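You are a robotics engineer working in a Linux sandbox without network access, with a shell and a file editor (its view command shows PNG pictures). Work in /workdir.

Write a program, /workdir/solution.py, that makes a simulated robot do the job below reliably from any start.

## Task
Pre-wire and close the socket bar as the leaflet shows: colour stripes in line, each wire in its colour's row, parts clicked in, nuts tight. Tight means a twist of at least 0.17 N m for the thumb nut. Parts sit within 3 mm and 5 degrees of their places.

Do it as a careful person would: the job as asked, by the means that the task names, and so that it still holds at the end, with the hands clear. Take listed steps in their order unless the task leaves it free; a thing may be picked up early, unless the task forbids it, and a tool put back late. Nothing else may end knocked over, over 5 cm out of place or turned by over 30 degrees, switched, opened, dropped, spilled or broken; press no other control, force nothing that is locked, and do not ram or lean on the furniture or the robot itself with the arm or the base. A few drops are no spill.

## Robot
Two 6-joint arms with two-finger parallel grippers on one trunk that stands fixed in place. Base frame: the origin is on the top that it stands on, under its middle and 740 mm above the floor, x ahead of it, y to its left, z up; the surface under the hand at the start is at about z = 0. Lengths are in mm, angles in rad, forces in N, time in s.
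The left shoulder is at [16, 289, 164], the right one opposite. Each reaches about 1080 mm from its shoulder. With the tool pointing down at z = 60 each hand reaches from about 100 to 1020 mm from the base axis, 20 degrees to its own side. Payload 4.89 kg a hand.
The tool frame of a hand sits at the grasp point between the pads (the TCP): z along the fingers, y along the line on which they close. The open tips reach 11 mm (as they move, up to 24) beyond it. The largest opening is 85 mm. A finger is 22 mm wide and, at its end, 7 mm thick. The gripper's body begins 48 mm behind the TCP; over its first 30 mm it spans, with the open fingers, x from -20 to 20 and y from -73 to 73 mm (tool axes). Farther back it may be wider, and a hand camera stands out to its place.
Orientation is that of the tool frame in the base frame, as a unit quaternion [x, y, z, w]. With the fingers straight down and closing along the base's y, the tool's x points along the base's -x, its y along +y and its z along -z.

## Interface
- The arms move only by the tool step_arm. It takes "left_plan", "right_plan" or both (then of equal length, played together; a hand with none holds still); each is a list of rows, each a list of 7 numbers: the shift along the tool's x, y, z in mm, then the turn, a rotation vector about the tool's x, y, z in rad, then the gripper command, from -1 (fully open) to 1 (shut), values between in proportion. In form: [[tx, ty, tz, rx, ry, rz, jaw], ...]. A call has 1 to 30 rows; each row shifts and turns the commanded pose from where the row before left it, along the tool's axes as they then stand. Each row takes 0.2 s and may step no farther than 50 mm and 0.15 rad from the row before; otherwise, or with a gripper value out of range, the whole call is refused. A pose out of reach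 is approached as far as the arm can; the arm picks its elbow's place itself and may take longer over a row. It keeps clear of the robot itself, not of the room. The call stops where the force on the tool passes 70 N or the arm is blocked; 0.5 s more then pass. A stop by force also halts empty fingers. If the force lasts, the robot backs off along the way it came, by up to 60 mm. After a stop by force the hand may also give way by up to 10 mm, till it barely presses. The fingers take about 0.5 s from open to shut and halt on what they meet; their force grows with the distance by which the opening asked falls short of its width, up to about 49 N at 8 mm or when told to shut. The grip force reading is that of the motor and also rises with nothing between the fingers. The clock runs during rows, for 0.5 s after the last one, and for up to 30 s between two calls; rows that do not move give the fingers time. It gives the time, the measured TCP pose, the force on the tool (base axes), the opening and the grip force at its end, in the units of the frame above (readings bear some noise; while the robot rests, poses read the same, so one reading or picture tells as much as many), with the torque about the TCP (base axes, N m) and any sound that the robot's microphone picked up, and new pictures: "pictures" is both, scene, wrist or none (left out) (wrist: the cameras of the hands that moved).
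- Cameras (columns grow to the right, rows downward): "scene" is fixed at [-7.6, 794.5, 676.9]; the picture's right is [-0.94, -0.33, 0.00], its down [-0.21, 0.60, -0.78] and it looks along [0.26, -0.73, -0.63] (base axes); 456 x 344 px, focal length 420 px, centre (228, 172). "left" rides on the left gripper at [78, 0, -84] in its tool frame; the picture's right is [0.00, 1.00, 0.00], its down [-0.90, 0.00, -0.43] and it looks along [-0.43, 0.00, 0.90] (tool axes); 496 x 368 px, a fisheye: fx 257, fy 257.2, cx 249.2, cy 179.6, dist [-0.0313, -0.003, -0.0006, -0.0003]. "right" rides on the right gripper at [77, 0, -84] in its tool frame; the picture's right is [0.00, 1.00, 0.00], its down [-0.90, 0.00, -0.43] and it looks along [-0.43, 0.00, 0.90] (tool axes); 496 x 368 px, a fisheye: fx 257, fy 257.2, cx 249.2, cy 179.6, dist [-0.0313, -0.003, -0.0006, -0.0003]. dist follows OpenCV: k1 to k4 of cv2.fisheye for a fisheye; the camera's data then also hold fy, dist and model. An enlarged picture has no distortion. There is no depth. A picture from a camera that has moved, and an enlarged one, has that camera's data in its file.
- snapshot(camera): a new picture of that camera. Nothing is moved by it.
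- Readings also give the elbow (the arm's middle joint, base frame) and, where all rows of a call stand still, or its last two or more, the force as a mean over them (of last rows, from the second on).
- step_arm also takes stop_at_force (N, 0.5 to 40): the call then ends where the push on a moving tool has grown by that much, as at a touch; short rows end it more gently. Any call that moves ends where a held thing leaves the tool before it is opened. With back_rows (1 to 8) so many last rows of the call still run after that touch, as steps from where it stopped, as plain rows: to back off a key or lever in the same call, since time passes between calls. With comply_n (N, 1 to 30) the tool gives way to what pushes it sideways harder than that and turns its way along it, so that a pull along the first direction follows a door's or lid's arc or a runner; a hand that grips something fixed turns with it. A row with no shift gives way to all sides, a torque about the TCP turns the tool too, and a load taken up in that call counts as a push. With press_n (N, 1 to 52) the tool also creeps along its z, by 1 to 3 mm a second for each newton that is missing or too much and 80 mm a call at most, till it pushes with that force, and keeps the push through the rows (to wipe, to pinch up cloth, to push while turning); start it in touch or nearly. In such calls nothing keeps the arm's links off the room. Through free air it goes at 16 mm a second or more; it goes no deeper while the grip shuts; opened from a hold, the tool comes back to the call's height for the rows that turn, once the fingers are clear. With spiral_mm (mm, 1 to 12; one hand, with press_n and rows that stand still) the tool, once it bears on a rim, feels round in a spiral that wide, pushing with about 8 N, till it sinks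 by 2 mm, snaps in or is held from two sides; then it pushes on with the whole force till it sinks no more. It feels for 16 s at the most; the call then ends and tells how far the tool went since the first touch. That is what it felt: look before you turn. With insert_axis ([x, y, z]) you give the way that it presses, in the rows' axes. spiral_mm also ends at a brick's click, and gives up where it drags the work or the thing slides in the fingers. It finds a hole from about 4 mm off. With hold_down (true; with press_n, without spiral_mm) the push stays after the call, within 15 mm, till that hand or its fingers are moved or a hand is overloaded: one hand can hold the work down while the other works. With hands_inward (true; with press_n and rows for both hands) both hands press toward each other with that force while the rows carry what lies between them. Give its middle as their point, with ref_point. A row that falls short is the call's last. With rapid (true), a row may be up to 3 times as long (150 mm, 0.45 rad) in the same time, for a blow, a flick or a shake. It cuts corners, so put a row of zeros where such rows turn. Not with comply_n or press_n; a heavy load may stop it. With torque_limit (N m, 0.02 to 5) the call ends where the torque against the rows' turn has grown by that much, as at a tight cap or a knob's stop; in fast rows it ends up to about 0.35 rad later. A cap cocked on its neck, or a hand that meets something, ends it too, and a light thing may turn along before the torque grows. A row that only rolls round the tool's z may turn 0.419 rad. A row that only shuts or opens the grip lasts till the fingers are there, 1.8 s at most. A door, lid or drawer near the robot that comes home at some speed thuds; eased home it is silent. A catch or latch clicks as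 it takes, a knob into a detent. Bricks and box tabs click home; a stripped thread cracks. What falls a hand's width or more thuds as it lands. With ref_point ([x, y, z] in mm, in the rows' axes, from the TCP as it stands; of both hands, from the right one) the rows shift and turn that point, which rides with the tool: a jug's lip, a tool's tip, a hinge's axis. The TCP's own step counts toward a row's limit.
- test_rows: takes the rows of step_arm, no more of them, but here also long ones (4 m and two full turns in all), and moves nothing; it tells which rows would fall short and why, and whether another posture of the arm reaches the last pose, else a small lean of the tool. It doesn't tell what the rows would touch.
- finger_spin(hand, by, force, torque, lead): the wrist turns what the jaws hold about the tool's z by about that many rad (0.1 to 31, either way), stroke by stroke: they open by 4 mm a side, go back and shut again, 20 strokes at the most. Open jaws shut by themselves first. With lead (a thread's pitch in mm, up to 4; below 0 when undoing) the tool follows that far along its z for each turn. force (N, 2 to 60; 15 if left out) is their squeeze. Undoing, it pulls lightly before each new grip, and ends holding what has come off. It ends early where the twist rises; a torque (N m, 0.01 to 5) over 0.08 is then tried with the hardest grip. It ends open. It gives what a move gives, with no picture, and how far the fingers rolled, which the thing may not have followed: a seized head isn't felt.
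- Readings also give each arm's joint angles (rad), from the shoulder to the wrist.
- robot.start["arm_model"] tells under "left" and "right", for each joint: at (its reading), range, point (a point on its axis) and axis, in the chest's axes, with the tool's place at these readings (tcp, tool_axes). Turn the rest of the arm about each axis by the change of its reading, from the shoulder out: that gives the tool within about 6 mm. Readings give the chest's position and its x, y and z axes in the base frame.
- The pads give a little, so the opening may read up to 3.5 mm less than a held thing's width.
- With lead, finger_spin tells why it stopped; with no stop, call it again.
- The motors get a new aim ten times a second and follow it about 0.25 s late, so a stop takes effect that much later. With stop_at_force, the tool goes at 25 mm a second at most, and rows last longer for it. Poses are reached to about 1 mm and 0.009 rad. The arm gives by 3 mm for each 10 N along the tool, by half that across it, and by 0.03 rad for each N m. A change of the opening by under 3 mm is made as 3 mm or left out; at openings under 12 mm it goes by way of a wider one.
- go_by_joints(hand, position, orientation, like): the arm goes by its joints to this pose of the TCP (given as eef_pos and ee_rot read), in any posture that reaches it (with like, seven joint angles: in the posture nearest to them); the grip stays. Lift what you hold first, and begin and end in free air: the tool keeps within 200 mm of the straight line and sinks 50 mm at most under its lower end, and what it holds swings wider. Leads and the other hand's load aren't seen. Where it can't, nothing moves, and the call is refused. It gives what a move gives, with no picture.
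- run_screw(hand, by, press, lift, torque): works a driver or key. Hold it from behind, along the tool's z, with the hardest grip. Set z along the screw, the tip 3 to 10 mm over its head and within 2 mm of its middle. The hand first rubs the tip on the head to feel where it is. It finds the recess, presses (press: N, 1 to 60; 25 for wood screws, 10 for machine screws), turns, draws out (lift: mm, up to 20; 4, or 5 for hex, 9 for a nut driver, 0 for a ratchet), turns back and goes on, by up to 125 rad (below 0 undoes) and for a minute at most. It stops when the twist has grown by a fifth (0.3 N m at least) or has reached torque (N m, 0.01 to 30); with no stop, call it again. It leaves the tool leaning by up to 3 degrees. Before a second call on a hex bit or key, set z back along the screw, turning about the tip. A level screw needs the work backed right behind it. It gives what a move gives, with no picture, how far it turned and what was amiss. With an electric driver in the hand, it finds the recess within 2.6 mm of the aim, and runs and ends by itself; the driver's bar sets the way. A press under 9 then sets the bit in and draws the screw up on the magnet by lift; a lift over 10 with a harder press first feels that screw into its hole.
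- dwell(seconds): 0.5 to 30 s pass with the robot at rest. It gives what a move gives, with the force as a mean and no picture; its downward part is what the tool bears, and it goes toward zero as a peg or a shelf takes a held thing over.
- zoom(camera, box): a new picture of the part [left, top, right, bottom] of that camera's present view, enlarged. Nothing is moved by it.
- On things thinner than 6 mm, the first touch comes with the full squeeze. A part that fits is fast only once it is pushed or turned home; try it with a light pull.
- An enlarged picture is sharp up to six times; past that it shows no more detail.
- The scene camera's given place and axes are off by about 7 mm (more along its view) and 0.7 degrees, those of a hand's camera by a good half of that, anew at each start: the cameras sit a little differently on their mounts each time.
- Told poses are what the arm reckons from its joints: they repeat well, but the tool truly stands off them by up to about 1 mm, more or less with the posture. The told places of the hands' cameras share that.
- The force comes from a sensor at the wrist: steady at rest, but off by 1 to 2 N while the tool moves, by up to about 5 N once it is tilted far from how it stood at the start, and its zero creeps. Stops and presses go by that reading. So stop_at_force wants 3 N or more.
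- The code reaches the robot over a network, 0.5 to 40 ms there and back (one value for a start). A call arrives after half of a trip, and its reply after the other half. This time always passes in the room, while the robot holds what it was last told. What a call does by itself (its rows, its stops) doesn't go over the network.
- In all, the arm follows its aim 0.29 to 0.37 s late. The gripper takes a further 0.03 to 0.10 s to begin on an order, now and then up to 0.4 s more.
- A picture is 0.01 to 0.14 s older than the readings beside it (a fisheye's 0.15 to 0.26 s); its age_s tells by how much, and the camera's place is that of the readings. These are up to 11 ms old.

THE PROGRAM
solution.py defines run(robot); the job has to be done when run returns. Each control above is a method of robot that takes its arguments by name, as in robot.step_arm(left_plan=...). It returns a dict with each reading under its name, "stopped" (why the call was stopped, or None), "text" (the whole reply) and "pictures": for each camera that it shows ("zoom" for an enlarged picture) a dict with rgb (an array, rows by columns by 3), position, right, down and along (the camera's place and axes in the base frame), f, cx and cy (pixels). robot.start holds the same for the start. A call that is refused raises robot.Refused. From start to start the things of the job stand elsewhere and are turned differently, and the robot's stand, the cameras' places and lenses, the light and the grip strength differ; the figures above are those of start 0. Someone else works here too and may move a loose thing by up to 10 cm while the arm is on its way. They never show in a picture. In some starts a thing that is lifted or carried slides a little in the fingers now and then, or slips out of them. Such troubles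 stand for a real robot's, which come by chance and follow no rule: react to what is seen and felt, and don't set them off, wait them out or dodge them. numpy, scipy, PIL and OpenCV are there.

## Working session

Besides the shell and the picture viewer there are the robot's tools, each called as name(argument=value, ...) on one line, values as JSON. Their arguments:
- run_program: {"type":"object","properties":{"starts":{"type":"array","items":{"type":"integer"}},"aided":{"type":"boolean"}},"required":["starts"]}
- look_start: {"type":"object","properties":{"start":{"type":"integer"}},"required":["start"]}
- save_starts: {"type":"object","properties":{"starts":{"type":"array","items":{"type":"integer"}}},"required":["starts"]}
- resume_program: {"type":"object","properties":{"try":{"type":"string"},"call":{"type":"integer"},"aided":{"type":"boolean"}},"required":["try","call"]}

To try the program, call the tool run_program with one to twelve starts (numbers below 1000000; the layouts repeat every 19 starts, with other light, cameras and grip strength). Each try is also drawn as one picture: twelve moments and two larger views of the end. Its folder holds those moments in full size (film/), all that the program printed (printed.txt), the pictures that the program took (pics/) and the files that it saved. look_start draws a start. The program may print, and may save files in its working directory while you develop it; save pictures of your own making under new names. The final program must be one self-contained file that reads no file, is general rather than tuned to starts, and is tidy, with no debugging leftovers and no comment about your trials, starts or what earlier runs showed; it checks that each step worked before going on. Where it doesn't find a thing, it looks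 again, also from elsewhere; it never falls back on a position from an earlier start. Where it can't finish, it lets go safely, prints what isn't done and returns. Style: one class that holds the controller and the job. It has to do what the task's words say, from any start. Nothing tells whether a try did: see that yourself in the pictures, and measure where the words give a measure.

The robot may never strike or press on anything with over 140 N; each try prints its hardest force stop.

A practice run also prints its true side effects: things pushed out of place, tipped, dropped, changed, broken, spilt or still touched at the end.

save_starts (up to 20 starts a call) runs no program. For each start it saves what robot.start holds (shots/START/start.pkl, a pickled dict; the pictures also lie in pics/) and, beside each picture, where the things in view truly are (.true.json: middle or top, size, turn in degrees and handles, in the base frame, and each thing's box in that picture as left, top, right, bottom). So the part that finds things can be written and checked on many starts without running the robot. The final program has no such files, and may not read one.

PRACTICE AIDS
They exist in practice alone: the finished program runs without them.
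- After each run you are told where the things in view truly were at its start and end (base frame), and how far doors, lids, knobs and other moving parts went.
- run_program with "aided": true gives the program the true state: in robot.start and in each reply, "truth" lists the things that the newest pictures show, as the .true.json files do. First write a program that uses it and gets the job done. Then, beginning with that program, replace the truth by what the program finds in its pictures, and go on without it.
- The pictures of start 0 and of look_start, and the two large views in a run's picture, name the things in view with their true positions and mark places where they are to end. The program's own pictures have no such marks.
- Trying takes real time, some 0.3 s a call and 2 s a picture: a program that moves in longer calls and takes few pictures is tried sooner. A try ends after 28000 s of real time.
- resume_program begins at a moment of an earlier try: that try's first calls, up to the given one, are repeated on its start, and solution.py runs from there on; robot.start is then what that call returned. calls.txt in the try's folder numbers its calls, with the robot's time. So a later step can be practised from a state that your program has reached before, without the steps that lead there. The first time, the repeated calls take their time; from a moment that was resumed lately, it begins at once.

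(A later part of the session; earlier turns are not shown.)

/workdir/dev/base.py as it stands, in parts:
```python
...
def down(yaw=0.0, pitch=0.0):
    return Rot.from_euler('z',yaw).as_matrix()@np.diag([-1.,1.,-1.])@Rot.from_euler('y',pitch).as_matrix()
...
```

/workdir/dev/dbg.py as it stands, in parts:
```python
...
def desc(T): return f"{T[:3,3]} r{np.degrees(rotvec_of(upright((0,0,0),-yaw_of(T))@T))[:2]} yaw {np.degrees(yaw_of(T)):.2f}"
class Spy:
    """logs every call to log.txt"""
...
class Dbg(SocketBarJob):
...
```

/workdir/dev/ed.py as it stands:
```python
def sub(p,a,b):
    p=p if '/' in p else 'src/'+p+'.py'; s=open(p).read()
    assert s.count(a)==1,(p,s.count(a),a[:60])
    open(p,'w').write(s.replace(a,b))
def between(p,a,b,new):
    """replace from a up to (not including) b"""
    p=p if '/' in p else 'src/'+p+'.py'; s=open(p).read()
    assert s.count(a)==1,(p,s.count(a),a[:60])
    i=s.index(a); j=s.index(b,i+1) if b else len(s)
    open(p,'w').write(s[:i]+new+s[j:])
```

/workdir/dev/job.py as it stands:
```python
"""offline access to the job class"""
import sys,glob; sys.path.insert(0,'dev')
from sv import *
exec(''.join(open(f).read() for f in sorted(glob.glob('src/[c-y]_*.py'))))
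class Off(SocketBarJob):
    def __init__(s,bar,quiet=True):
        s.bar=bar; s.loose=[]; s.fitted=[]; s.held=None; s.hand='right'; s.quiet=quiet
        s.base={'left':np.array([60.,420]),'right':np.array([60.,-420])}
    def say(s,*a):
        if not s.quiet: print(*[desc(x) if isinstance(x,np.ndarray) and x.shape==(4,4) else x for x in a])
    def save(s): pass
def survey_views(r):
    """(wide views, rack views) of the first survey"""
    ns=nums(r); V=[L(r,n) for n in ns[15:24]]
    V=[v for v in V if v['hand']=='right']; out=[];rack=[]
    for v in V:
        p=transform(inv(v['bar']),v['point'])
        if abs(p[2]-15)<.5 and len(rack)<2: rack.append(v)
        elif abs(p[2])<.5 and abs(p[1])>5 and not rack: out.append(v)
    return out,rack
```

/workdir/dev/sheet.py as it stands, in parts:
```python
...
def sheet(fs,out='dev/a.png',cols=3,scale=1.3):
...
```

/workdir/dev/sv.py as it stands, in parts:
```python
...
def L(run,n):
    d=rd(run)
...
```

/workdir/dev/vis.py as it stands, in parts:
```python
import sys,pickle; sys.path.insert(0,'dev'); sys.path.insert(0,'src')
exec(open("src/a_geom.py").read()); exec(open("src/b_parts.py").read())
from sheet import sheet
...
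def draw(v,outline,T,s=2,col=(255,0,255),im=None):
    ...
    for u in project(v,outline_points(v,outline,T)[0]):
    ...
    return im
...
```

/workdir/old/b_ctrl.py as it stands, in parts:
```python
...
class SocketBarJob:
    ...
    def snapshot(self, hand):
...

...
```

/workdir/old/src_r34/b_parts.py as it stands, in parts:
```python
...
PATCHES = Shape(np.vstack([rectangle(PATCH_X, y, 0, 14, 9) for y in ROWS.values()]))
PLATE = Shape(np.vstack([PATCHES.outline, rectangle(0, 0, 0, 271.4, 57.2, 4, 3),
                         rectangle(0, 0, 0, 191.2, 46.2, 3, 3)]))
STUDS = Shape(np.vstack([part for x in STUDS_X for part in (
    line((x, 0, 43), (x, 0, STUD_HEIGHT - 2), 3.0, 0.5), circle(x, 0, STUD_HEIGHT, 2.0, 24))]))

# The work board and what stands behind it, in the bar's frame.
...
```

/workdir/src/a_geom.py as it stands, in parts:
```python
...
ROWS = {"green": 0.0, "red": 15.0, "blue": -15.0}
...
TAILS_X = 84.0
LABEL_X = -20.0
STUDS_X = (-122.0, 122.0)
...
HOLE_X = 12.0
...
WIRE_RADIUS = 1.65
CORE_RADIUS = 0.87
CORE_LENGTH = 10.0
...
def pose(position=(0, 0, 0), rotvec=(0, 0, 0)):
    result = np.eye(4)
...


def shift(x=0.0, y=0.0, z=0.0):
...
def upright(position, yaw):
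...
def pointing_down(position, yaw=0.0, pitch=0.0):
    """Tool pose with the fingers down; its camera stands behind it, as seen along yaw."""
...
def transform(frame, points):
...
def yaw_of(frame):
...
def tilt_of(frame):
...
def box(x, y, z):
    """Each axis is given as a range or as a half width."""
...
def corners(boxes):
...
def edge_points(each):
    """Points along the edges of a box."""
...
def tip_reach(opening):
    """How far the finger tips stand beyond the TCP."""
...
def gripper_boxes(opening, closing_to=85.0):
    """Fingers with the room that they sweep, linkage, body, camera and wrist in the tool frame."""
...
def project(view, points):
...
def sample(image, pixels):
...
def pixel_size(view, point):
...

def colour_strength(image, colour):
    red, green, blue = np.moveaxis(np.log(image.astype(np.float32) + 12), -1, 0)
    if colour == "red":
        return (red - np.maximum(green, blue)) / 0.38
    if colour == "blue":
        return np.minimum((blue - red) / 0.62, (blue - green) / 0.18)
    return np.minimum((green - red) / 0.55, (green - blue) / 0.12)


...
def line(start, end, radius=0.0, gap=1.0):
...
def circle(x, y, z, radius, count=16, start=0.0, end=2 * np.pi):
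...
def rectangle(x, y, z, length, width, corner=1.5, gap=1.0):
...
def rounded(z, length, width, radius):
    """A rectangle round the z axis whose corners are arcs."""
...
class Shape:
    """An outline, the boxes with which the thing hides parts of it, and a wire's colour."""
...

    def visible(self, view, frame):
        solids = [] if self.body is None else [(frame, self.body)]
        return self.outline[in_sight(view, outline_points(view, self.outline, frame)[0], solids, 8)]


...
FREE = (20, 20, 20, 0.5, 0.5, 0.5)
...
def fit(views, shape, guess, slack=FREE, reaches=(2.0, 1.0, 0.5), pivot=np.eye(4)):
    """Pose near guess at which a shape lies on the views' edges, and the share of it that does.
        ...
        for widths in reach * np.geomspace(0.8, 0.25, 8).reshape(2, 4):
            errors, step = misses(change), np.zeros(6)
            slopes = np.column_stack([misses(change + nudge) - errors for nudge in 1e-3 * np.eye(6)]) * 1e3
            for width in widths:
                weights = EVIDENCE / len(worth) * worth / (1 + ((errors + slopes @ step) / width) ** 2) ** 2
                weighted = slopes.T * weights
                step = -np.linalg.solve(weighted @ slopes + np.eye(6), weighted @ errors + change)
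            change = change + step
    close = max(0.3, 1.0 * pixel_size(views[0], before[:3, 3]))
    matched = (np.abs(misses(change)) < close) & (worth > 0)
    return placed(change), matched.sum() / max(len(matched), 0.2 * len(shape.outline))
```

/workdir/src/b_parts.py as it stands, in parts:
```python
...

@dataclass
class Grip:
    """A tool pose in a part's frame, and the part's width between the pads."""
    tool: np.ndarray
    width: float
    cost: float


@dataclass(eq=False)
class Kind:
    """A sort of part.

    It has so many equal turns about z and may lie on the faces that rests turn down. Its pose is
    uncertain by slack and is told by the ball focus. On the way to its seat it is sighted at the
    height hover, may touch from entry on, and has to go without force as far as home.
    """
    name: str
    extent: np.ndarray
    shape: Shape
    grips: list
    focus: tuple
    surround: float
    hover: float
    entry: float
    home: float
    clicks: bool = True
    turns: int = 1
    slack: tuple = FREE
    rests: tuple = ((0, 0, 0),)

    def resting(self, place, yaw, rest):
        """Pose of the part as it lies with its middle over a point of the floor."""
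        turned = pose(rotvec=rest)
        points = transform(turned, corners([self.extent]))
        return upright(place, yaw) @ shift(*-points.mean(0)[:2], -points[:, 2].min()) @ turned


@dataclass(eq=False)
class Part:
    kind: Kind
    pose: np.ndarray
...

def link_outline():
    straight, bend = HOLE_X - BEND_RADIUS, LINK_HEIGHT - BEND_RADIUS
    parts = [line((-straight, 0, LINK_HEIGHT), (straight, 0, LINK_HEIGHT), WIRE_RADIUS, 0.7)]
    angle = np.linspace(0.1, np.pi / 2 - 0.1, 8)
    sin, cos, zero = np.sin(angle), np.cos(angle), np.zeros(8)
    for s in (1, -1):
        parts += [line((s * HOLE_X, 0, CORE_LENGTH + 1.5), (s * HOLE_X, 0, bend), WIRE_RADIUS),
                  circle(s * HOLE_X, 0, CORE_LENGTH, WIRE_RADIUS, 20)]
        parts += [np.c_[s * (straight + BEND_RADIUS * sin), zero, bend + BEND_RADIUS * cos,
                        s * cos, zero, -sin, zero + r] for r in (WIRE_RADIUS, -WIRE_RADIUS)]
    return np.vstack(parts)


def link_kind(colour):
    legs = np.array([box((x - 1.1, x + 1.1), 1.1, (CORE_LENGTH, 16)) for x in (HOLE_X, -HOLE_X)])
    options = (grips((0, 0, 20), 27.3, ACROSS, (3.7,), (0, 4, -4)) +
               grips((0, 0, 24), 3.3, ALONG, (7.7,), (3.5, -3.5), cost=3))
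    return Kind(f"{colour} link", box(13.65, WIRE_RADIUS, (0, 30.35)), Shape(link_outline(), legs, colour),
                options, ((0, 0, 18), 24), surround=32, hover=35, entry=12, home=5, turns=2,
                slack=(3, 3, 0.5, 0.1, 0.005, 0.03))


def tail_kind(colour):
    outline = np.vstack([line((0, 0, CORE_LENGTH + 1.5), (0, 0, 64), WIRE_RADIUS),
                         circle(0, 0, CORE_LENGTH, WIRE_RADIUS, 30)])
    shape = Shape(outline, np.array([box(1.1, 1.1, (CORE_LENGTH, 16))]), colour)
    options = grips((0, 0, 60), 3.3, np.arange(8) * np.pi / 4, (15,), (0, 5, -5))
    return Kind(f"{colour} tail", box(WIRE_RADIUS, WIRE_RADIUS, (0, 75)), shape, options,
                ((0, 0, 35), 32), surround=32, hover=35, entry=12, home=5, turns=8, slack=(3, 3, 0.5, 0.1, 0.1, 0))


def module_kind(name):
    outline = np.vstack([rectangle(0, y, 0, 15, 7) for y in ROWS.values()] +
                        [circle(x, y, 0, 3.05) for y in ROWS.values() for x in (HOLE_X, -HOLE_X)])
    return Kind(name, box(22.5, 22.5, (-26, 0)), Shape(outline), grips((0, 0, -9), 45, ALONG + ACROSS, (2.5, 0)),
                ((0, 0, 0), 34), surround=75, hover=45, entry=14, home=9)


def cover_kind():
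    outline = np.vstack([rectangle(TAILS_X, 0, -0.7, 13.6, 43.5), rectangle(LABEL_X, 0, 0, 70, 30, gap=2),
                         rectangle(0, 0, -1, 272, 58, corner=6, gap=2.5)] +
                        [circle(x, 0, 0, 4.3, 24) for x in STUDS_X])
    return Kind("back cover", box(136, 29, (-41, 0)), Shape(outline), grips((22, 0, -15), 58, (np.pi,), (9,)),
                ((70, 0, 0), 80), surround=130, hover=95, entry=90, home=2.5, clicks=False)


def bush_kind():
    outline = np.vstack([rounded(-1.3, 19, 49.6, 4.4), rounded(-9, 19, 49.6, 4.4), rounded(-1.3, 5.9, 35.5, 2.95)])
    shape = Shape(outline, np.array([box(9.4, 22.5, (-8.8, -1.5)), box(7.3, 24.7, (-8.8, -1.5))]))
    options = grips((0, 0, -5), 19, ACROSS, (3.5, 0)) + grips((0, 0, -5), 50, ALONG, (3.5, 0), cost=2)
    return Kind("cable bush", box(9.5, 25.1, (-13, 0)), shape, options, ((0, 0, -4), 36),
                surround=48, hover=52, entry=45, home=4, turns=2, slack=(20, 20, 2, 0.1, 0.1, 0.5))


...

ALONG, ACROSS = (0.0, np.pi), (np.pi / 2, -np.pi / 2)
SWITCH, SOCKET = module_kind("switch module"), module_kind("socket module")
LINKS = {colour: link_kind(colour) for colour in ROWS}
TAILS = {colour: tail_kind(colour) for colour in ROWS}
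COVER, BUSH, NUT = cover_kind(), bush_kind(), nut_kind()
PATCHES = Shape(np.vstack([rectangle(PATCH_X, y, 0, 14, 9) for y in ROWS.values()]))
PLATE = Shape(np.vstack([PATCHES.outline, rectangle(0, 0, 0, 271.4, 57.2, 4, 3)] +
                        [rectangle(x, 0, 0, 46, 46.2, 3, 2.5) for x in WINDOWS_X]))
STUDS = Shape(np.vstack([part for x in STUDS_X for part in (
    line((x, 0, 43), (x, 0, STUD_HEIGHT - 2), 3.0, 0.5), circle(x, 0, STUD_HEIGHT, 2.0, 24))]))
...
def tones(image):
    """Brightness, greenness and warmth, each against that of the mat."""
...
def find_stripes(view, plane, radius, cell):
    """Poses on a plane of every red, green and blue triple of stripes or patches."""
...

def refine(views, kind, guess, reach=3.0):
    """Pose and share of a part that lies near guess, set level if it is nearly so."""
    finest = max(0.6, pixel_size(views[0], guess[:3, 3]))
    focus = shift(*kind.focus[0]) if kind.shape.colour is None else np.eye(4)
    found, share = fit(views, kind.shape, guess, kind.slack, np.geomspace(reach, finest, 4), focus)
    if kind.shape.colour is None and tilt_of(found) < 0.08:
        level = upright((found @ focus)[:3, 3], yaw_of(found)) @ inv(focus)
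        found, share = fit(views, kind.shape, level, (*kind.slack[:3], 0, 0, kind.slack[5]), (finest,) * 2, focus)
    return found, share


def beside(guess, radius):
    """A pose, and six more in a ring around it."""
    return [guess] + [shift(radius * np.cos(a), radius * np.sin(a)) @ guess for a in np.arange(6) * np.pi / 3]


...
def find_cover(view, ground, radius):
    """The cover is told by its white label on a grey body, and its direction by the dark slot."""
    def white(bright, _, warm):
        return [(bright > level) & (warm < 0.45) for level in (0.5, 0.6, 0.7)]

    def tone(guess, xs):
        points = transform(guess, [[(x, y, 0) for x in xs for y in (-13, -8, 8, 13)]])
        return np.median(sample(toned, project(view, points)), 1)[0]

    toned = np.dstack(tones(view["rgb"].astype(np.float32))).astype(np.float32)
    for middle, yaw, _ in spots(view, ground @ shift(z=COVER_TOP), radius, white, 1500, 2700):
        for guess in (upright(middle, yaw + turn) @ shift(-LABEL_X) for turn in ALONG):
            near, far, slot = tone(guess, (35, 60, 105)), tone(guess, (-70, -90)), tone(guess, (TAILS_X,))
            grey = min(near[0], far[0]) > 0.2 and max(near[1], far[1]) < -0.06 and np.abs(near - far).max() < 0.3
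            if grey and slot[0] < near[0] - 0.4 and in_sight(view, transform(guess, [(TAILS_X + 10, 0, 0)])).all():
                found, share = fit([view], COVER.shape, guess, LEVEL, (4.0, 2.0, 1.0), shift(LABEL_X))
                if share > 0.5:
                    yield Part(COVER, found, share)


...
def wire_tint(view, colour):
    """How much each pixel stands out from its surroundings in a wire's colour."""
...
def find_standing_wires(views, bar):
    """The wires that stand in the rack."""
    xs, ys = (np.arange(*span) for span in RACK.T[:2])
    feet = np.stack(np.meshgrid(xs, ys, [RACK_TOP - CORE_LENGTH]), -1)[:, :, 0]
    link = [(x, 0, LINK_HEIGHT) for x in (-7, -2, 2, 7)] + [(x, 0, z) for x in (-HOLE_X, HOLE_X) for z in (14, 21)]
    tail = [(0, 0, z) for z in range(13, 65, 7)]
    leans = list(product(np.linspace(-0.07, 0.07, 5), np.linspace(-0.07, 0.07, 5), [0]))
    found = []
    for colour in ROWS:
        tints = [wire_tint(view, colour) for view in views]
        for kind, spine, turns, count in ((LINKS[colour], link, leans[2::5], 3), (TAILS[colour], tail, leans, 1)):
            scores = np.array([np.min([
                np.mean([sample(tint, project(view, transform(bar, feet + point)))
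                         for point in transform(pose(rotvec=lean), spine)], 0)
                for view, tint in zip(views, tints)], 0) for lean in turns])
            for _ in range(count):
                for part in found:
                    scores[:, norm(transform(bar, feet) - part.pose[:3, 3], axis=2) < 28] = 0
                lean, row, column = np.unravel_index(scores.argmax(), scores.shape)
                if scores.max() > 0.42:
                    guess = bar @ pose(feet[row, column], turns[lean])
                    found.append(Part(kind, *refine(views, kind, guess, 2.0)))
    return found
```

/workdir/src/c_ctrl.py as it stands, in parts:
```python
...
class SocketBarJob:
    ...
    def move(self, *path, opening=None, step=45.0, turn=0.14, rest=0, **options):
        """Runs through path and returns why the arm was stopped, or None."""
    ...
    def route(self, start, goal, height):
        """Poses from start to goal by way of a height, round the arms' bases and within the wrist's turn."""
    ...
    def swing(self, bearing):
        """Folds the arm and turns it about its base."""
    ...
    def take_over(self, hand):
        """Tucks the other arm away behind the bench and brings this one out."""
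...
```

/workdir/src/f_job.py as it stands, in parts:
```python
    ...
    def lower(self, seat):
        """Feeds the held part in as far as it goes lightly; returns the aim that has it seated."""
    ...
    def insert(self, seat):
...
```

```bash
cd /workdir && cut -c1-900 runs/037_start7/out.txt
```

```text
z 30 y=0..560 by 40
100 B.......OOOOOOO
140 ........OOOOBBB
180 ........BOOOBBB
220 ..........BBBBB
260 ............BBB
300 ............JJJ
340 ............JJJ
z 140 y=0..560 by 40
100 ........OOOBBBB
140 ........OOOBBBB
180 .........OOBBBB
220 ...........BBBB
260 ............JJB
300 ...........JJJJ
340 ...........JJJJ
z 260 y=0..560 by 40
100 ......OOOOOJJJJ
140 ......OOOOOJJJJ
180 .........OOJJJJ
220 ..........JJJJJ
260 ..........JJJJJ
300 ..........JJJJJ
340 ..........JJJJJ
module (167,372) right: rows heading, cols pitch -1..1
13 OOOOOOBBJ
103 BBBOOOBSJ
193 JBBBOOOOO
283 BBBOOOBBB
L 13 BBBBBBBBBBB
L 103 BBBBBBBBBBB
L 193 JJJJJJJBBBB
L 283 BBBBBBBBBBB
{'at': [0.35797, 0.21886, 0.0, 1.53955, 1.75807, 1.57045, 0.35901], 'range': [[-2.96706, 2.96706], [-1.65806, 1.95477], [0.0, 0.0], [0.03491, 2.86234], [-1.15192, 4.76475], [-2.96706, 2.96706], [-3.05433, 3.05433]], 'point': [[60.0, 420.0, 0.0], [11.6, 290.8, 0.0], [11.6, 290.8, 0.0], [144.0, 381.1, 414.9], [504.7, 246.1, 341.7], [460.2, 127.2, 341.7], [553.8, 92.1, 241.7]], 'axis': [[0.0, 0.0, -1.0], [0.3505, 0.9366, 0.0], [0.0, 0.0, 0.0], [0.3505, 0.9366, 0.0], [-0.3505, -0.9366, 0.0], [0.9366, -0.3505, -0.0004], [0.0005, 0.0001, 1.0]], 'slides': [False, False, False, False, False, False, False], 'tcp': [553.7, 92.1, 99.7], 'tool_axes': [[-1.0, -0.0009, 0.0005], [-0.0009, 1.0, -0.0001], [-0.0005, -0.0001, -1.0]]}
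```

```bash
cd /workdir && cat > dev/t7.py <<'EOP'
def run(robot):
    j=Dbg(Spy(robot)); j.hand='left'; j.swing(.1); j.hand=None; j.take_over('left'); j.take_over('right')
    out=open('out.txt','w')
    def test(T):
        h=j.hand; path=j.route(j.aim[h],shift(z=55)@T,140)[::3]+[shift(z=55)@T,T]
        rows=j.rows(path,400,1.5)[:30]
        t=robot.test_rows(**{h+'_plan':rows})['text']
        if 'fall short' not in t: return '.'
        c='B' if "robot's body" in t else 'O' if 'other arm' in t else 'S' if 'stretched' in t else 'J' if 'joint' in t else '?'
        import re
        first=int(re.findall(r'row (\d+)',t)[0])
        return c if first>=len(rows)-1 else c.lower()
    for tuck in (-1.5,-2.2):
        j.hand='left'; j.swing(tuck); j.hand='right'
        for opening in (56,0):
            j.move(opening=opening,rest=3)
            for yaw in np.radians([13,193]):
                print(tuck,opening,round(np.degrees(yaw)),*[''.join(test(shift(*(off*np.array([.974,.225,0])))@pointing_down((167,372,17),yaw,p)@shift(z=-19)) for p in np.arange(-4,5)*.2) for off in (0,14,22)],file=out)
    robot.snapshot(camera='scene')
EOP
./mk t7
```

```text
(no output)
```

run_program(starts=[7])

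```text
start 7: the program ran to its end; ended at 40 s after 228 calls; force stops 0; side effects: none; picture: runs/038_start7/film.png
truly, at the start (base frame, mm): back cover middle [440.0, -10.0, 28.0], turned -89.0 degrees; switch module middle [231.0, 238.0, 21.0], turned -121.0 degrees; socket module middle [234.0, 163.0, 21.0], turned 39.0 degrees; socket module middle [167.0, 372.0, 13.0], turned -167.0 degrees; socket module middle [334.0, 303.0, 21.0], turned 141.0 degrees; green link wire middle [280.0, -232.0, 24.0], turned -90.0 degrees; green link wire middle [280.0, -286.0, 24.0], turned -90.0 degrees; green link wire middle [280.0, -340.0, 24.0], turned -90.0 degrees; blue link wire middle [325.0, -232.0, 24.0], turned -90.0 degrees; blue link wire middle [325.0, -286.0, 24.0], turned -90.0 degrees; blue link wire middle [325.0, -340.0, 24.0], turned -90.0 degrees; red link wire middle [235.0, -232.0, 24.0], turned -90.0 degrees; red link wire middle [235.0, -286.0, 24.0], turned -90.0 degrees; red link wire middle [235.0, -340.0, 24.0], turned -90.0 degrees; red tail wire middle [233.0, -380.0, 45.0], turned -90.0 degrees; green tail wire middle [278.0, -380.0, 45.0], turned -90.0 degrees
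truly, at the end (base frame, mm): back cover middle [440.0, -10.0, 28.0], turned -89.0 degrees; switch module middle [231.0, 238.0, 21.0], turned -121.0 degrees; socket module middle [234.0, 163.0, 21.0], turned 39.0 degrees; socket module middle [167.0, 372.0, 13.0], turned -167.0 degrees; socket module middle [334.0, 303.0, 21.0], turned 141.0 degrees; green link wire middle [280.0, -232.0, 24.0], turned -90.0 degrees; green link wire middle [280.0, -286.0, 24.0], turned -90.0 degrees; green link wire middle [280.0, -340.0, 24.0], turned -90.0 degrees; blue link wire middle [325.0, -232.0, 24.0], turned -90.0 degrees; blue link wire middle [325.0, -286.0, 24.0], turned -90.0 degrees; blue link wire middle [325.0, -340.0, 24.0], turned -90.0 degrees; red link wire middle [235.0, -232.0, 24.0], turned -90.0 degrees; red link wire middle [235.0, -286.0, 24.0], turned -90.0 degrees; red link wire middle [235.0, -340.0, 24.0], turned -90.0 degrees; blue tail wire middle [323.0, -380.0, 45.0], turned -90.0 degrees; cable bush middle [373.0, 119.0, 15.0], turned -147.0 degrees
```

```bash
cd /workdir && cat runs/038_start7/out.txt; ls runs/038_start7/pics | head
```

```text
-1.5 56 13 OOOOOOBBB OOOOOO..j OOOOOO..j
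-1.5 56 193 BBBBOOOOO j...OOOOO j...BOOOO
-1.5 0 13 OOOOOOO.. OOOOOO..j OOOOOO..j
-1.5 0 193 ...BOOOOO j...OOOOO j....OOOO
-2.2 56 13 OOOOOOBBB OOOOOO..j OOOOOO..j
-2.2 56 193 BBBBOOOOO j...OOOOO j...BOOOO
-2.2 0 13 OOOOOO... OOOOOO..j OOOOOO..j
-2.2 0 193 ...BOOOOO j...OOOOO j....OOOO
000_left.json
000_left.png
000_right.json
000_right.png
000_scene.json
000_scene.png
233_scene.json
233_scene.png
```

```bash
cd /workdir && python3 - <<'EOP'
import cv2,glob
f=sorted(glob.glob('runs/038_start7/pics/*scene*.png'))[-1]
a=cv2.imread(f); b=cv2.imread(sorted(glob.glob('runs/038_start7/film/*.png'))[-1])
b=cv2.resize(b,None,fx=500/b.shape[0],fy=500/b.shape[0]); a=cv2.resize(a,None,fx=500/a.shape[0],fy=500/a.shape[0])
import numpy as np
cv2.imwrite('dev/a.png',np.hstack([a,b]))
EOP
```

```text
(no output)
```

View /workdir/dev/a.png

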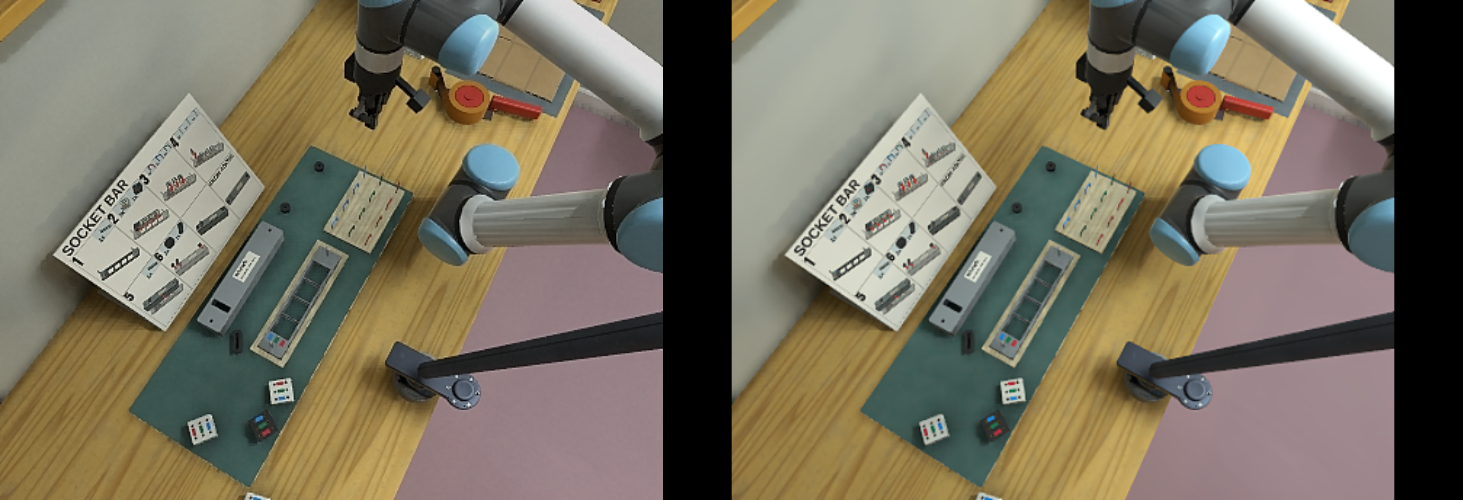

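```bash
cd /workdir && cp -r src old/src_r35
PYTHONPATH=dev python3 - <<'EOP'
from ed import *
sub('a_geom','close = max(0.3, 1.0 * pixel_size','close = max(0.42, pixel_size')
sub('a_geom','''def colour_strength(''','''def covered_by(view, solids):
    """The pixels of a view that lie within the outlines of solids."""
    covered = np.zeros(view["rgb"].shape[:2], np.uint8)
    for frame, each in solids:
        points = transform(frame, edge_points(each))
        points = points[transform(inv(view["pose"]), points)[:, 2] > 20]
        if len(points):
            cv2.fillConvexPoly(covered, cv2.convexHull(project(view, points).astype(np.int32)), 1)
    return covered > 0


def colour_strength(''')
between('b_parts','@dataclass\nclass Grip','def link_outline','''@dataclass
class Grip:
    """A tool pose in a part's frame, and the part's width between the pads.

    A grip that isn't firm won't do for the seat; a shallow one wants the tips right on the floor.
    """
    tool: np.ndarray
    width: float
    cost: float
    firm: bool = True
    shallow: bool = False


@dataclass(eq=False)
class Kind:
    """A sort of part.

    It has so many equal turns about z and may be laid on the faces that rests turn down. The points
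    of hull span what has its shade. Its pose is uncertain by slack and is told by the ball focus. On
    the way to its seat it is sighted at the height hover, may touch from entry on, and has to go
    without force as far as home.
    """
    name: str
    shade: str
    extent: np.ndarray
    hull: np.ndarray
    shape: Shape
    grips: list
    focus: tuple
    surround: float
    hover: float
    entry: float
    home: float
    clicks: bool = True
    turns: int = 1
    slack: tuple = FREE
    rests: tuple = ((0, 0, 0),)

    def resting(self, place, yaw, rest):
        """Pose of the part as it lies with its middle over a point of the floor."""
        turned = pose(rotvec=rest)
        points = transform(turned, corners([self.extent]))
        return upright(place, yaw) @ shift(*-points.mean(0)[:2], -points[:, 2].min()) @ turned


@dataclass(eq=False)
class Part:
    """A part, with the close views in which it has been measured where it lies."""
    kind: Kind
    pose: np.ndarray
    views: tuple = ()

    @property
    def middle(self):
        return transform(self.pose, self.kind.extent.mean(0))


def grips(centre, width, yaws, depths, offsets=(0,), cost=0.0, firm=True):
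    """Grips from all sides round a closing line through centre; the tips pass it by a depth."""
    leans = np.r_[-0.13, 0.13, np.radians(np.arange(-180, 180, 15))]
    return [Grip(pointing_down(centre, yaw, lean) @ shift(offset, 0, depth - tip_reach(width)), width,
                 cost + depths.index(depth) + 0.1 * abs(offset), firm)
            for yaw, lean, depth, offset in product(yaws, leans, depths, offsets)]


def shallow_grips(height, width, yaws, leans):
    """Grips on a lying wire: only the pads' end or, with the fingers leaning, a corner passes its axis."""
    options = []
    for yaw, side, lean in product(yaws, (1, -1), np.radians(leans)):
        tool = pointing_down((0, 0, 0), yaw, side * (np.pi / 2 - lean))
        corner = transform(tool, (-11 * side * np.sign(lean), 0, tip_reach(width)))
        place = transform(upright((0, 0, height), yaw), (-0.4 * side, 0, 0))
        options.append(Grip(shift(*(place - corner)) @ tool, width, 4 + 2 * (lean != 0), shallow=True))
    return options


def ring(radius, heights, count=12):
    return np.vstack([circle(0, 0, z, radius, count)[:, :3] for z in heights])


''')
between('b_parts','def link_kind','ALONG, ACROSS =','''def link_kind(colour):
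    outline = link_outline()
    legs = np.array([box((x - 1.1, x + 1.1), 1.1, (CORE_LENGTH, 16)) for x in (HOLE_X, -HOLE_X)])
    options = (grips((0, 0, 20), 27.3, ACROSS, (3.7,), (0, 4, -4)) +
               grips((0, 0, 24), 3.3, ALONG, (7.7,), (3.5, -3.5), cost=3) +
               shallow_grips(22.5, 27.3, ACROSS, (45, 52, 60)) + shallow_grips(18, 27.3, ACROSS, (0,)))
    return Kind(f"{colour} link", colour, box(13.65, WIRE_RADIUS, (0, 30.35)), outline[outline[:, 6] > 0][::2, :3],
                Shape(outline, legs, colour), options, ((0, 0, 18), 24), surround=32, hover=35, entry=12, home=5,
                turns=2, slack=(3, 3, 0.5, 0.1, 0.005, 0.03), rests=((np.pi / 2, 0, 0),))


def tail_kind(colour):
    outline = np.vstack([line((0, 0, CORE_LENGTH + 1.5), (0, 0, 64), WIRE_RADIUS),
                         circle(0, 0, CORE_LENGTH, WIRE_RADIUS, 30)])
    shape = Shape(outline, np.array([box(1.1, 1.1, (CORE_LENGTH, 16))]), colour)
    options = (grips((0, 0, 60), 3.3, np.arange(8) * np.pi / 4, (15,), (0, 5, -5)) +
               shallow_grips(58, 3.3, ALONG, (45, 52, 60)) + shallow_grips(40, 3.3, ALONG, (0,)))
    hull = np.outer(np.r_[10, 10, 10:66:4, 66, 66], (0, 0, 1))
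    return Kind(f"{colour} tail", colour, box(WIRE_RADIUS, WIRE_RADIUS, (0, 75)), hull, shape, options,
                ((0, 0, 35), 32), surround=32, hover=35, entry=12, home=5, turns=8,
                slack=(3, 3, 0.5, 0.1, 0.1, 0), rests=((0, np.pi / 2, 0),))


def module_kind(name, shade):
    outline = np.vstack([rectangle(0, y, 0, 15, 7) for y in ROWS.values()] +
                        [circle(x, y, 0, 3.05) for y in ROWS.values() for x in (HOLE_X, -HOLE_X)])
    options = (grips((0, 0, -9), 45, ALONG + ACROSS, (2.5, 0)) +
               grips((0, 0, -9), 45, ALONG + ACROSS, (2.5,), (14, -14), cost=3, firm=False))
    sides = tuple(np.pi / 2 * np.array([(0, 0, 0), (1, 0, 0), (-1, 0, 0), (0, 1, 0), (0, -1, 0)]))
    return Kind(name, shade, box(22.5, 22.5, (-26, 0)), corners([box(22, 22, (-25.5, -0.5))]), Shape(outline),
                options, ((0, 0, 0), 34), surround=65, hover=45, entry=14, home=10.7, rests=sides)


def cover_kind():
    outline = np.vstack([rectangle(TAILS_X, 0, -0.7, 13.6, 43.5), rectangle(LABEL_X, 0, 0, 70, 30, gap=2),
                         rectangle(0, 0, -1, 272, 58, corner=6, gap=2.5)] +
                        [circle(x, 0, 0, 4.3, 24) for x in STUDS_X])
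    options = (grips((22, 0, -15), 58, (np.pi,), (9,)) + grips((22, 0, -15), 58, (0,), (9,), cost=6) +
               grips((0, 0, -15), 58, ALONG, (9,), (60, -60), firm=False))
    return Kind("back cover", "white", box(136, 29, (-41, 0)), corners([box(134, 27, (-40, -1))]), Shape(outline),
                options, ((70, 0, 0), 80), surround=130, hover=95, entry=90, home=2.5, clicks=False)


def bush_kind():
    outline = np.vstack([rounded(-1.3, 19, 49.6, 4.4), rounded(-9, 19, 49.6, 4.4), rounded(-1.3, 5.9, 35.5, 2.95)])
    shape = Shape(outline, np.array([box(9.4, 22.5, (-8.8, -1.5)), box(7.3, 24.7, (-8.8, -1.5))]))
    options = grips((0, 0, -5), 19, ACROSS, (3.5, 0)) + grips((0, 0, -5), 50, ALONG, (3.5, 0), cost=2)
    hull = corners([box(9.3, 21, (-9, -1.3)), box(5.5, 24.6, (-9, -1.3)), box(6, 20, (-12.7, -0.3))])
    return Kind("cable bush", "black", box(9.5, 25.1, (-13, 0)), hull, shape, options, ((0, 0, -4), 36),
                surround=34, hover=52, entry=45, home=4, turns=2, slack=(20, 20, 2, 0.1, 0.1, 0.5),
                rests=((0, 0, 0), (0, np.pi / 2, 0), (0, -np.pi / 2, 0)))


def nut_kind():
    outline = np.vstack([circle(0, 0, -0.5, 12.2, 60), circle(0, 0, -11, 12.2, 60), circle(0, 0, -0.3, 3.25, 30),
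                         line((0, 0, -10), (0, 0, -1), 12.2), line((0, 0, -14.5), (0, 0, -11.5), 4.8, 0.5),
                         circle(0, 0, -15, 4.8, 24)])
    body = np.array([box(11.8 * np.cos(a), 11.8 * np.sin(a), (-10.8, -0.7)) for a in np.linspace(0.2, 1.37, 5)] +
                    [box(3.2, 3.2, (-14.8, -11))])
    options = grips((0, 0, -5.5), 24.8, np.arange(8) * np.pi / 4, (3.5, 0))
    return Kind("thumb nut", "black", box(12.4, 12.4, (-15, 0)), ring(12, (-10.8, -0.3)), Shape(outline, body),
                options, ((0, 0, -6), 24), surround=22, hover=42, entry=16, home=8, clicks=False, turns=8,
                slack=(5, 5, 2, 0.1, 0.1, 0), rests=((0, 0, 0), (0, np.pi / 2, 0)))


''')
sub('b_parts','SWITCH, SOCKET = module_kind("switch module"), module_kind("socket module")','MODULES = SWITCH, SOCKET = module_kind("switch module", "black"), module_kind("socket module", "white")')
between('b_parts','PLATE = Shape(','STUDS = Shape','''PLATE = Shape(np.vstack([PATCHES.outline, rectangle(0, 0, 0, 271.4, 57.2, 4, 3),
                         rectangle(0, 0, 0, 191.2, 46.2, 3, 3)]))
TAIL_ENDS = Shape(np.vstack([part for y in ROWS.values() for part in (
    line((TAILS_X, y, 47), (TAILS_X, y, 69), WIRE_RADIUS), line((TAILS_X, y, 73), (TAILS_X, y, 79), CORE_RADIUS))]))
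''')
sub('b_parts','yield Part(COVER, found, share)','yield Part(COVER, found)')
sub('b_parts','found.append(Part(kind, *refine(views, kind, guess, 2.0)))','found.append(Part(kind, refine(views, kind, guess, 2.0)[0]))')
between('b_parts','def refine','def beside','''def refine(views, kind, guess, reach=3.0):
    """Pose and share of a part that lies near guess, set level if it is nearly so."""
    finest = max(0.6, pixel_size(views[0], guess[:3, 3]))
    standing = kind.shade in ROWS and tilt_of(guess) < 0.2
    focus = np.eye(4) if standing else shift(*kind.focus[0])
    slack = kind.slack if tilt_of(guess) < 0.2 else (2, 2, 2, 0.1, 0.1, 0.1 * (kind.turns < 8))
    found, share = fit(views, kind.shape, guess, slack, np.geomspace(reach, finest, 4), focus)
    if not standing and tilt_of(found) < 0.08:
        level = upright((found @ focus)[:3, 3], yaw_of(found)) @ inv(focus)
        found, share = fit(views, kind.shape, level, (*slack[:3], 0, 0, slack[5]), (finest,) * 2, focus)
    return found, share


''')
open('src/b_parts.py','a').write('''

# ---------------------------------------------------------------- parts that may lie in any way

def shade_mask(view, shade):
    """The pixels that have a part's shade."""
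    if shade in ROWS:
        return wire_tint(view, shade) > 0.35
    bright, green, warm = tones(view["rgb"].astype(np.float32))
    mask = (green < -0.075) & (warm < 0.55) & (bright < 0.2 if shade == "black" else bright > -0.2)
    return binary_fill_holes(mask)


def find_strays(view, kind, known):
    """Middle pixels of the patches that may be a part and belong to none of the known solids."""
    mask = (shade_mask(view, kind.shade) & ~covered_by(view, known)).astype(np.uint8)
    cell = pixel_size(view, view["point"])
    disc = cv2.getStructuringElement(cv2.MORPH_ELLIPSE, (int(7 / cell) | 1,) * 2)
    mask = cv2.morphologyEx(mask, cv2.MORPH_CLOSE if kind.shade in ROWS else cv2.MORPH_OPEN, disc)
    _, _, stats, middles = cv2.connectedComponentsWithStats(mask)
    sides = np.sort(np.ptp(kind.extent, axis=0))
    area = stats[:, cv2.CC_STAT_AREA] * cell ** 2 / (sides[1] * sides[2])
    return middles[(area > (0.06 if kind.shade in ROWS else 0.2)) & (area < 2.5)]


def misfit_of(views, kind, known):
    """A function that tells how far stacks of points lie, on the mean, from a part's shade in the
    views. The shade counts for less where one of the known solids accounts for it."""
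    def away(mask):
        return cv2.distanceTransform((~mask).astype(np.uint8), cv2.DIST_L2, 5)

    fields = []
    for view in views:
        mask, cell = shade_mask(view, kind.shade), pixel_size(view, view["point"])
        field = np.minimum(cell * away(mask & ~covered_by(view, known)), cell * away(mask) + 0.8)
        fields.append(np.log1p(np.minimum(field, 100)) - np.log(101.0, dtype=np.float32))

    def misfit(points):
        return np.log(101) + np.mean([sample(field, project(view, points)).mean(-1)
                                      for view, field in zip(views, fields)], 0)

    return misfit


def search_pose(misfit, kind, centre):
    """The pose of a part near centre with the least misfit, climbed to from many turns."""
    random, middle = np.random.default_rng(0), kind.hull.mean(0)
    turns = Rotation.random(400, random_state=0).as_matrix()
    places, costs = np.tile(centre, (400, 1)), np.full(400, np.inf)
    for count, spread in enumerate(np.geomspace(10, 0.15, 240)):
        scale = spread * random.random((400, 1))
        spin = scale * random.normal(size=(400, 3)) / norm(kind.hull - middle, axis=1).max()
        new_turns = Rotation.from_rotvec(spin).as_matrix() @ turns
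        new_places = places + scale * random.normal(size=(400, 3))
        new_costs = misfit((kind.hull - middle) @ new_turns.transpose(0, 2, 1) + new_places[:, None])
        better = new_costs < costs
        turns[better], places[better], costs[better] = new_turns[better], new_places[better], new_costs[better]
        if count % 40 == 39:
            kept = np.tile(costs.argsort()[:100], 4)
            turns, places, costs = turns[kept], places[kept], costs[kept]
    found = shift(*places[0])
    found[:3, :3] = turns[0]
    return found @ shift(*-middle), costs[0]


def settle_pose(views, kind, rough):
    """Pose and share of a part whose hull lies at rough; its marks tell which way round it is."""
    middle = shift(*kind.hull.mean(0))
    turns = [(0, 0, 0)] if kind in LINKS.values() else [(0, 0, 0), (np.pi, 0, 0)]
    turns += [(0, np.pi, 0), (0, 0, np.pi)] if kind is COVER else []
    guesses = [rough @ middle @ pose(rotvec=turn) @ inv(middle) for turn in turns]
    if kind.turns == 8:
        guesses = [guess @ upright((0, 0, 0), np.arctan2(guess[2, 1], guess[2, 0])) for guess in guesses]
    if kind in MODULES:
        marked = [face for guess, view in product(guesses, views) if transform(inv(guess), view["pose"][:3, 3])[2] > 40
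                  for face in find_stripes(view, guess, 30, 0.5)]
        if not marked:
            return min(guesses, key=lambda guess: max(transform(inv(guess), view["pose"][:3, 3])[2]
                                                      for view in views)), 0.0
        guesses = marked[:1]
    if kind in TAILS.values():
        guesses = [max(guesses, key=lambda guess: guess[2, 2])]
    return max((refine(views, kind, guess) for guess in guesses), key=lambda result: result[1])
''')
sub('b_parts','        fields.append(np.log1p(np.minimum(field, 100)) - np.log(101.0, dtype=np.float32))','        fields.append(np.log1p(np.minimum(field, 100)) - np.float32(np.log(101)))')
sub('a_geom','''    def visible(self, view, frame):
        solids = [] if self.body is None else [(frame, self.body)]
''','''    def visible(self, view, frame):
        solids = [] if self.body is None else [(frame, self.body)]
''')
sub('b_parts','''    return Kind(name, shade, box(22.5, 22.5, (-26, 0)), corners([box(22, 22, (-25.5, -0.5))]), Shape(outline),''','''    shape = Shape(outline, np.array([box(22, 22, (-26, -0.5))]))
    return Kind(name, shade, box(22.5, 22.5, (-26, 0)), corners([box(22, 22, (-25.5, -0.5))]), shape,''')
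EOP
cat > dev/y.py <<'EOP'
import sys,time; sys.path.insert(0,'dev')
from job import *
for k in (LINKS['red'],TAILS['red']):
    rest=k.resting((0,0,0),0,k.rests[0])
    for g in k.grips:
        if g.shallow:
            T=rest@g.tool; pts=transform(T,corners(gripper_boxes(g.width+11,g.width)))
            if np.pi-tilt_of(T)<1.2: print(k.name,'lean',round(np.degrees(np.pi-tilt_of(T))),round(np.degrees(np.pi-tilt_of(g.tool))),'low',pts[:16,2].min().round(2),pts[:,2].min().round(2),'seat low',transform(g.tool,corners(gripper_boxes(g.width+11,g.width)))[:,2].min().round(1))
ims=[]
for r,ns,c in (('35.15',(418,421,428,431),(503,-343,12)),('35.18',(558,565,572),(503,-278,12))):
    V=[L(r,n) for n in ns]; t=time.time()
    T,cost=search_pose(misfit_of(V,NUT,[]),NUT,np.array(c,float)); t=time.time()-t
    F,share=settle_pose(V,NUT,T); print(r,desc(T),cost,desc(F),share,t)
    for v in V[:3]:
        im=draw(v,NUT.shape.visible(v,F),F,s=1); m=shade_mask(v,'black').astype(np.uint8); im[cv2.morphologyEx(m,cv2.MORPH_GRADIENT,np.ones((2,2),np.uint8))>0]=(0,255,0); ims.append(im)
sheet(ims,cols=6,scale=.5)
EOP
python3 dev/y.py
```

```text
red link lean 45 45 low -14.31 -14.31 seat low 22.5
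red link lean 52 38 low -16.09 -22.49 seat low 22.5
red link lean 60 30 low -17.8 -43.12 seat low 22.5
red link lean 45 45 low -14.31 -14.31 seat low 22.5
red link lean 52 38 low -16.09 -16.09 seat low 22.5
red link lean 60 30 low -17.8 -17.8 seat low 22.5
red link lean 0 90 low 1.25 1.25 seat low -38.0
red link lean 0 90 low 1.25 1.25 seat low -82.0
red tail lean 45 45 low -14.31 -14.31 seat low 58.0
red tail lean 52 38 low -16.09 -16.09 seat low 58.0
red tail lean 60 30 low -17.8 -17.8 seat low 58.0
red tail lean 45 45 low -14.31 -14.31 seat low 58.0
red tail lean 52 38 low -16.09 -22.3 seat low 58.0
red tail lean 60 30 low -17.8 -42.97 seat low 58.0
red tail lean 0 90 low 1.25 1.25 seat low -60.0
red tail lean 0 90 low 1.25 1.25 seat low -16.0
35.15 [ 509.47 -343.93   15.57] yaw -176.38 tilt 43.57 0.030465601220737604 [ 509.25 -343.86   16.57] yaw -177.97 tilt 41.56 0.8821490467937608 0.38683414459228516
35.18 [ 507.46 -295.8   -28.24] yaw 138.77 tilt 105.28 1.0592207022597222e-07 [ 513.71 -288.14  -24.44] yaw -123.05 tilt 73.50 0.6659192825112108 0.27716922760009766
```

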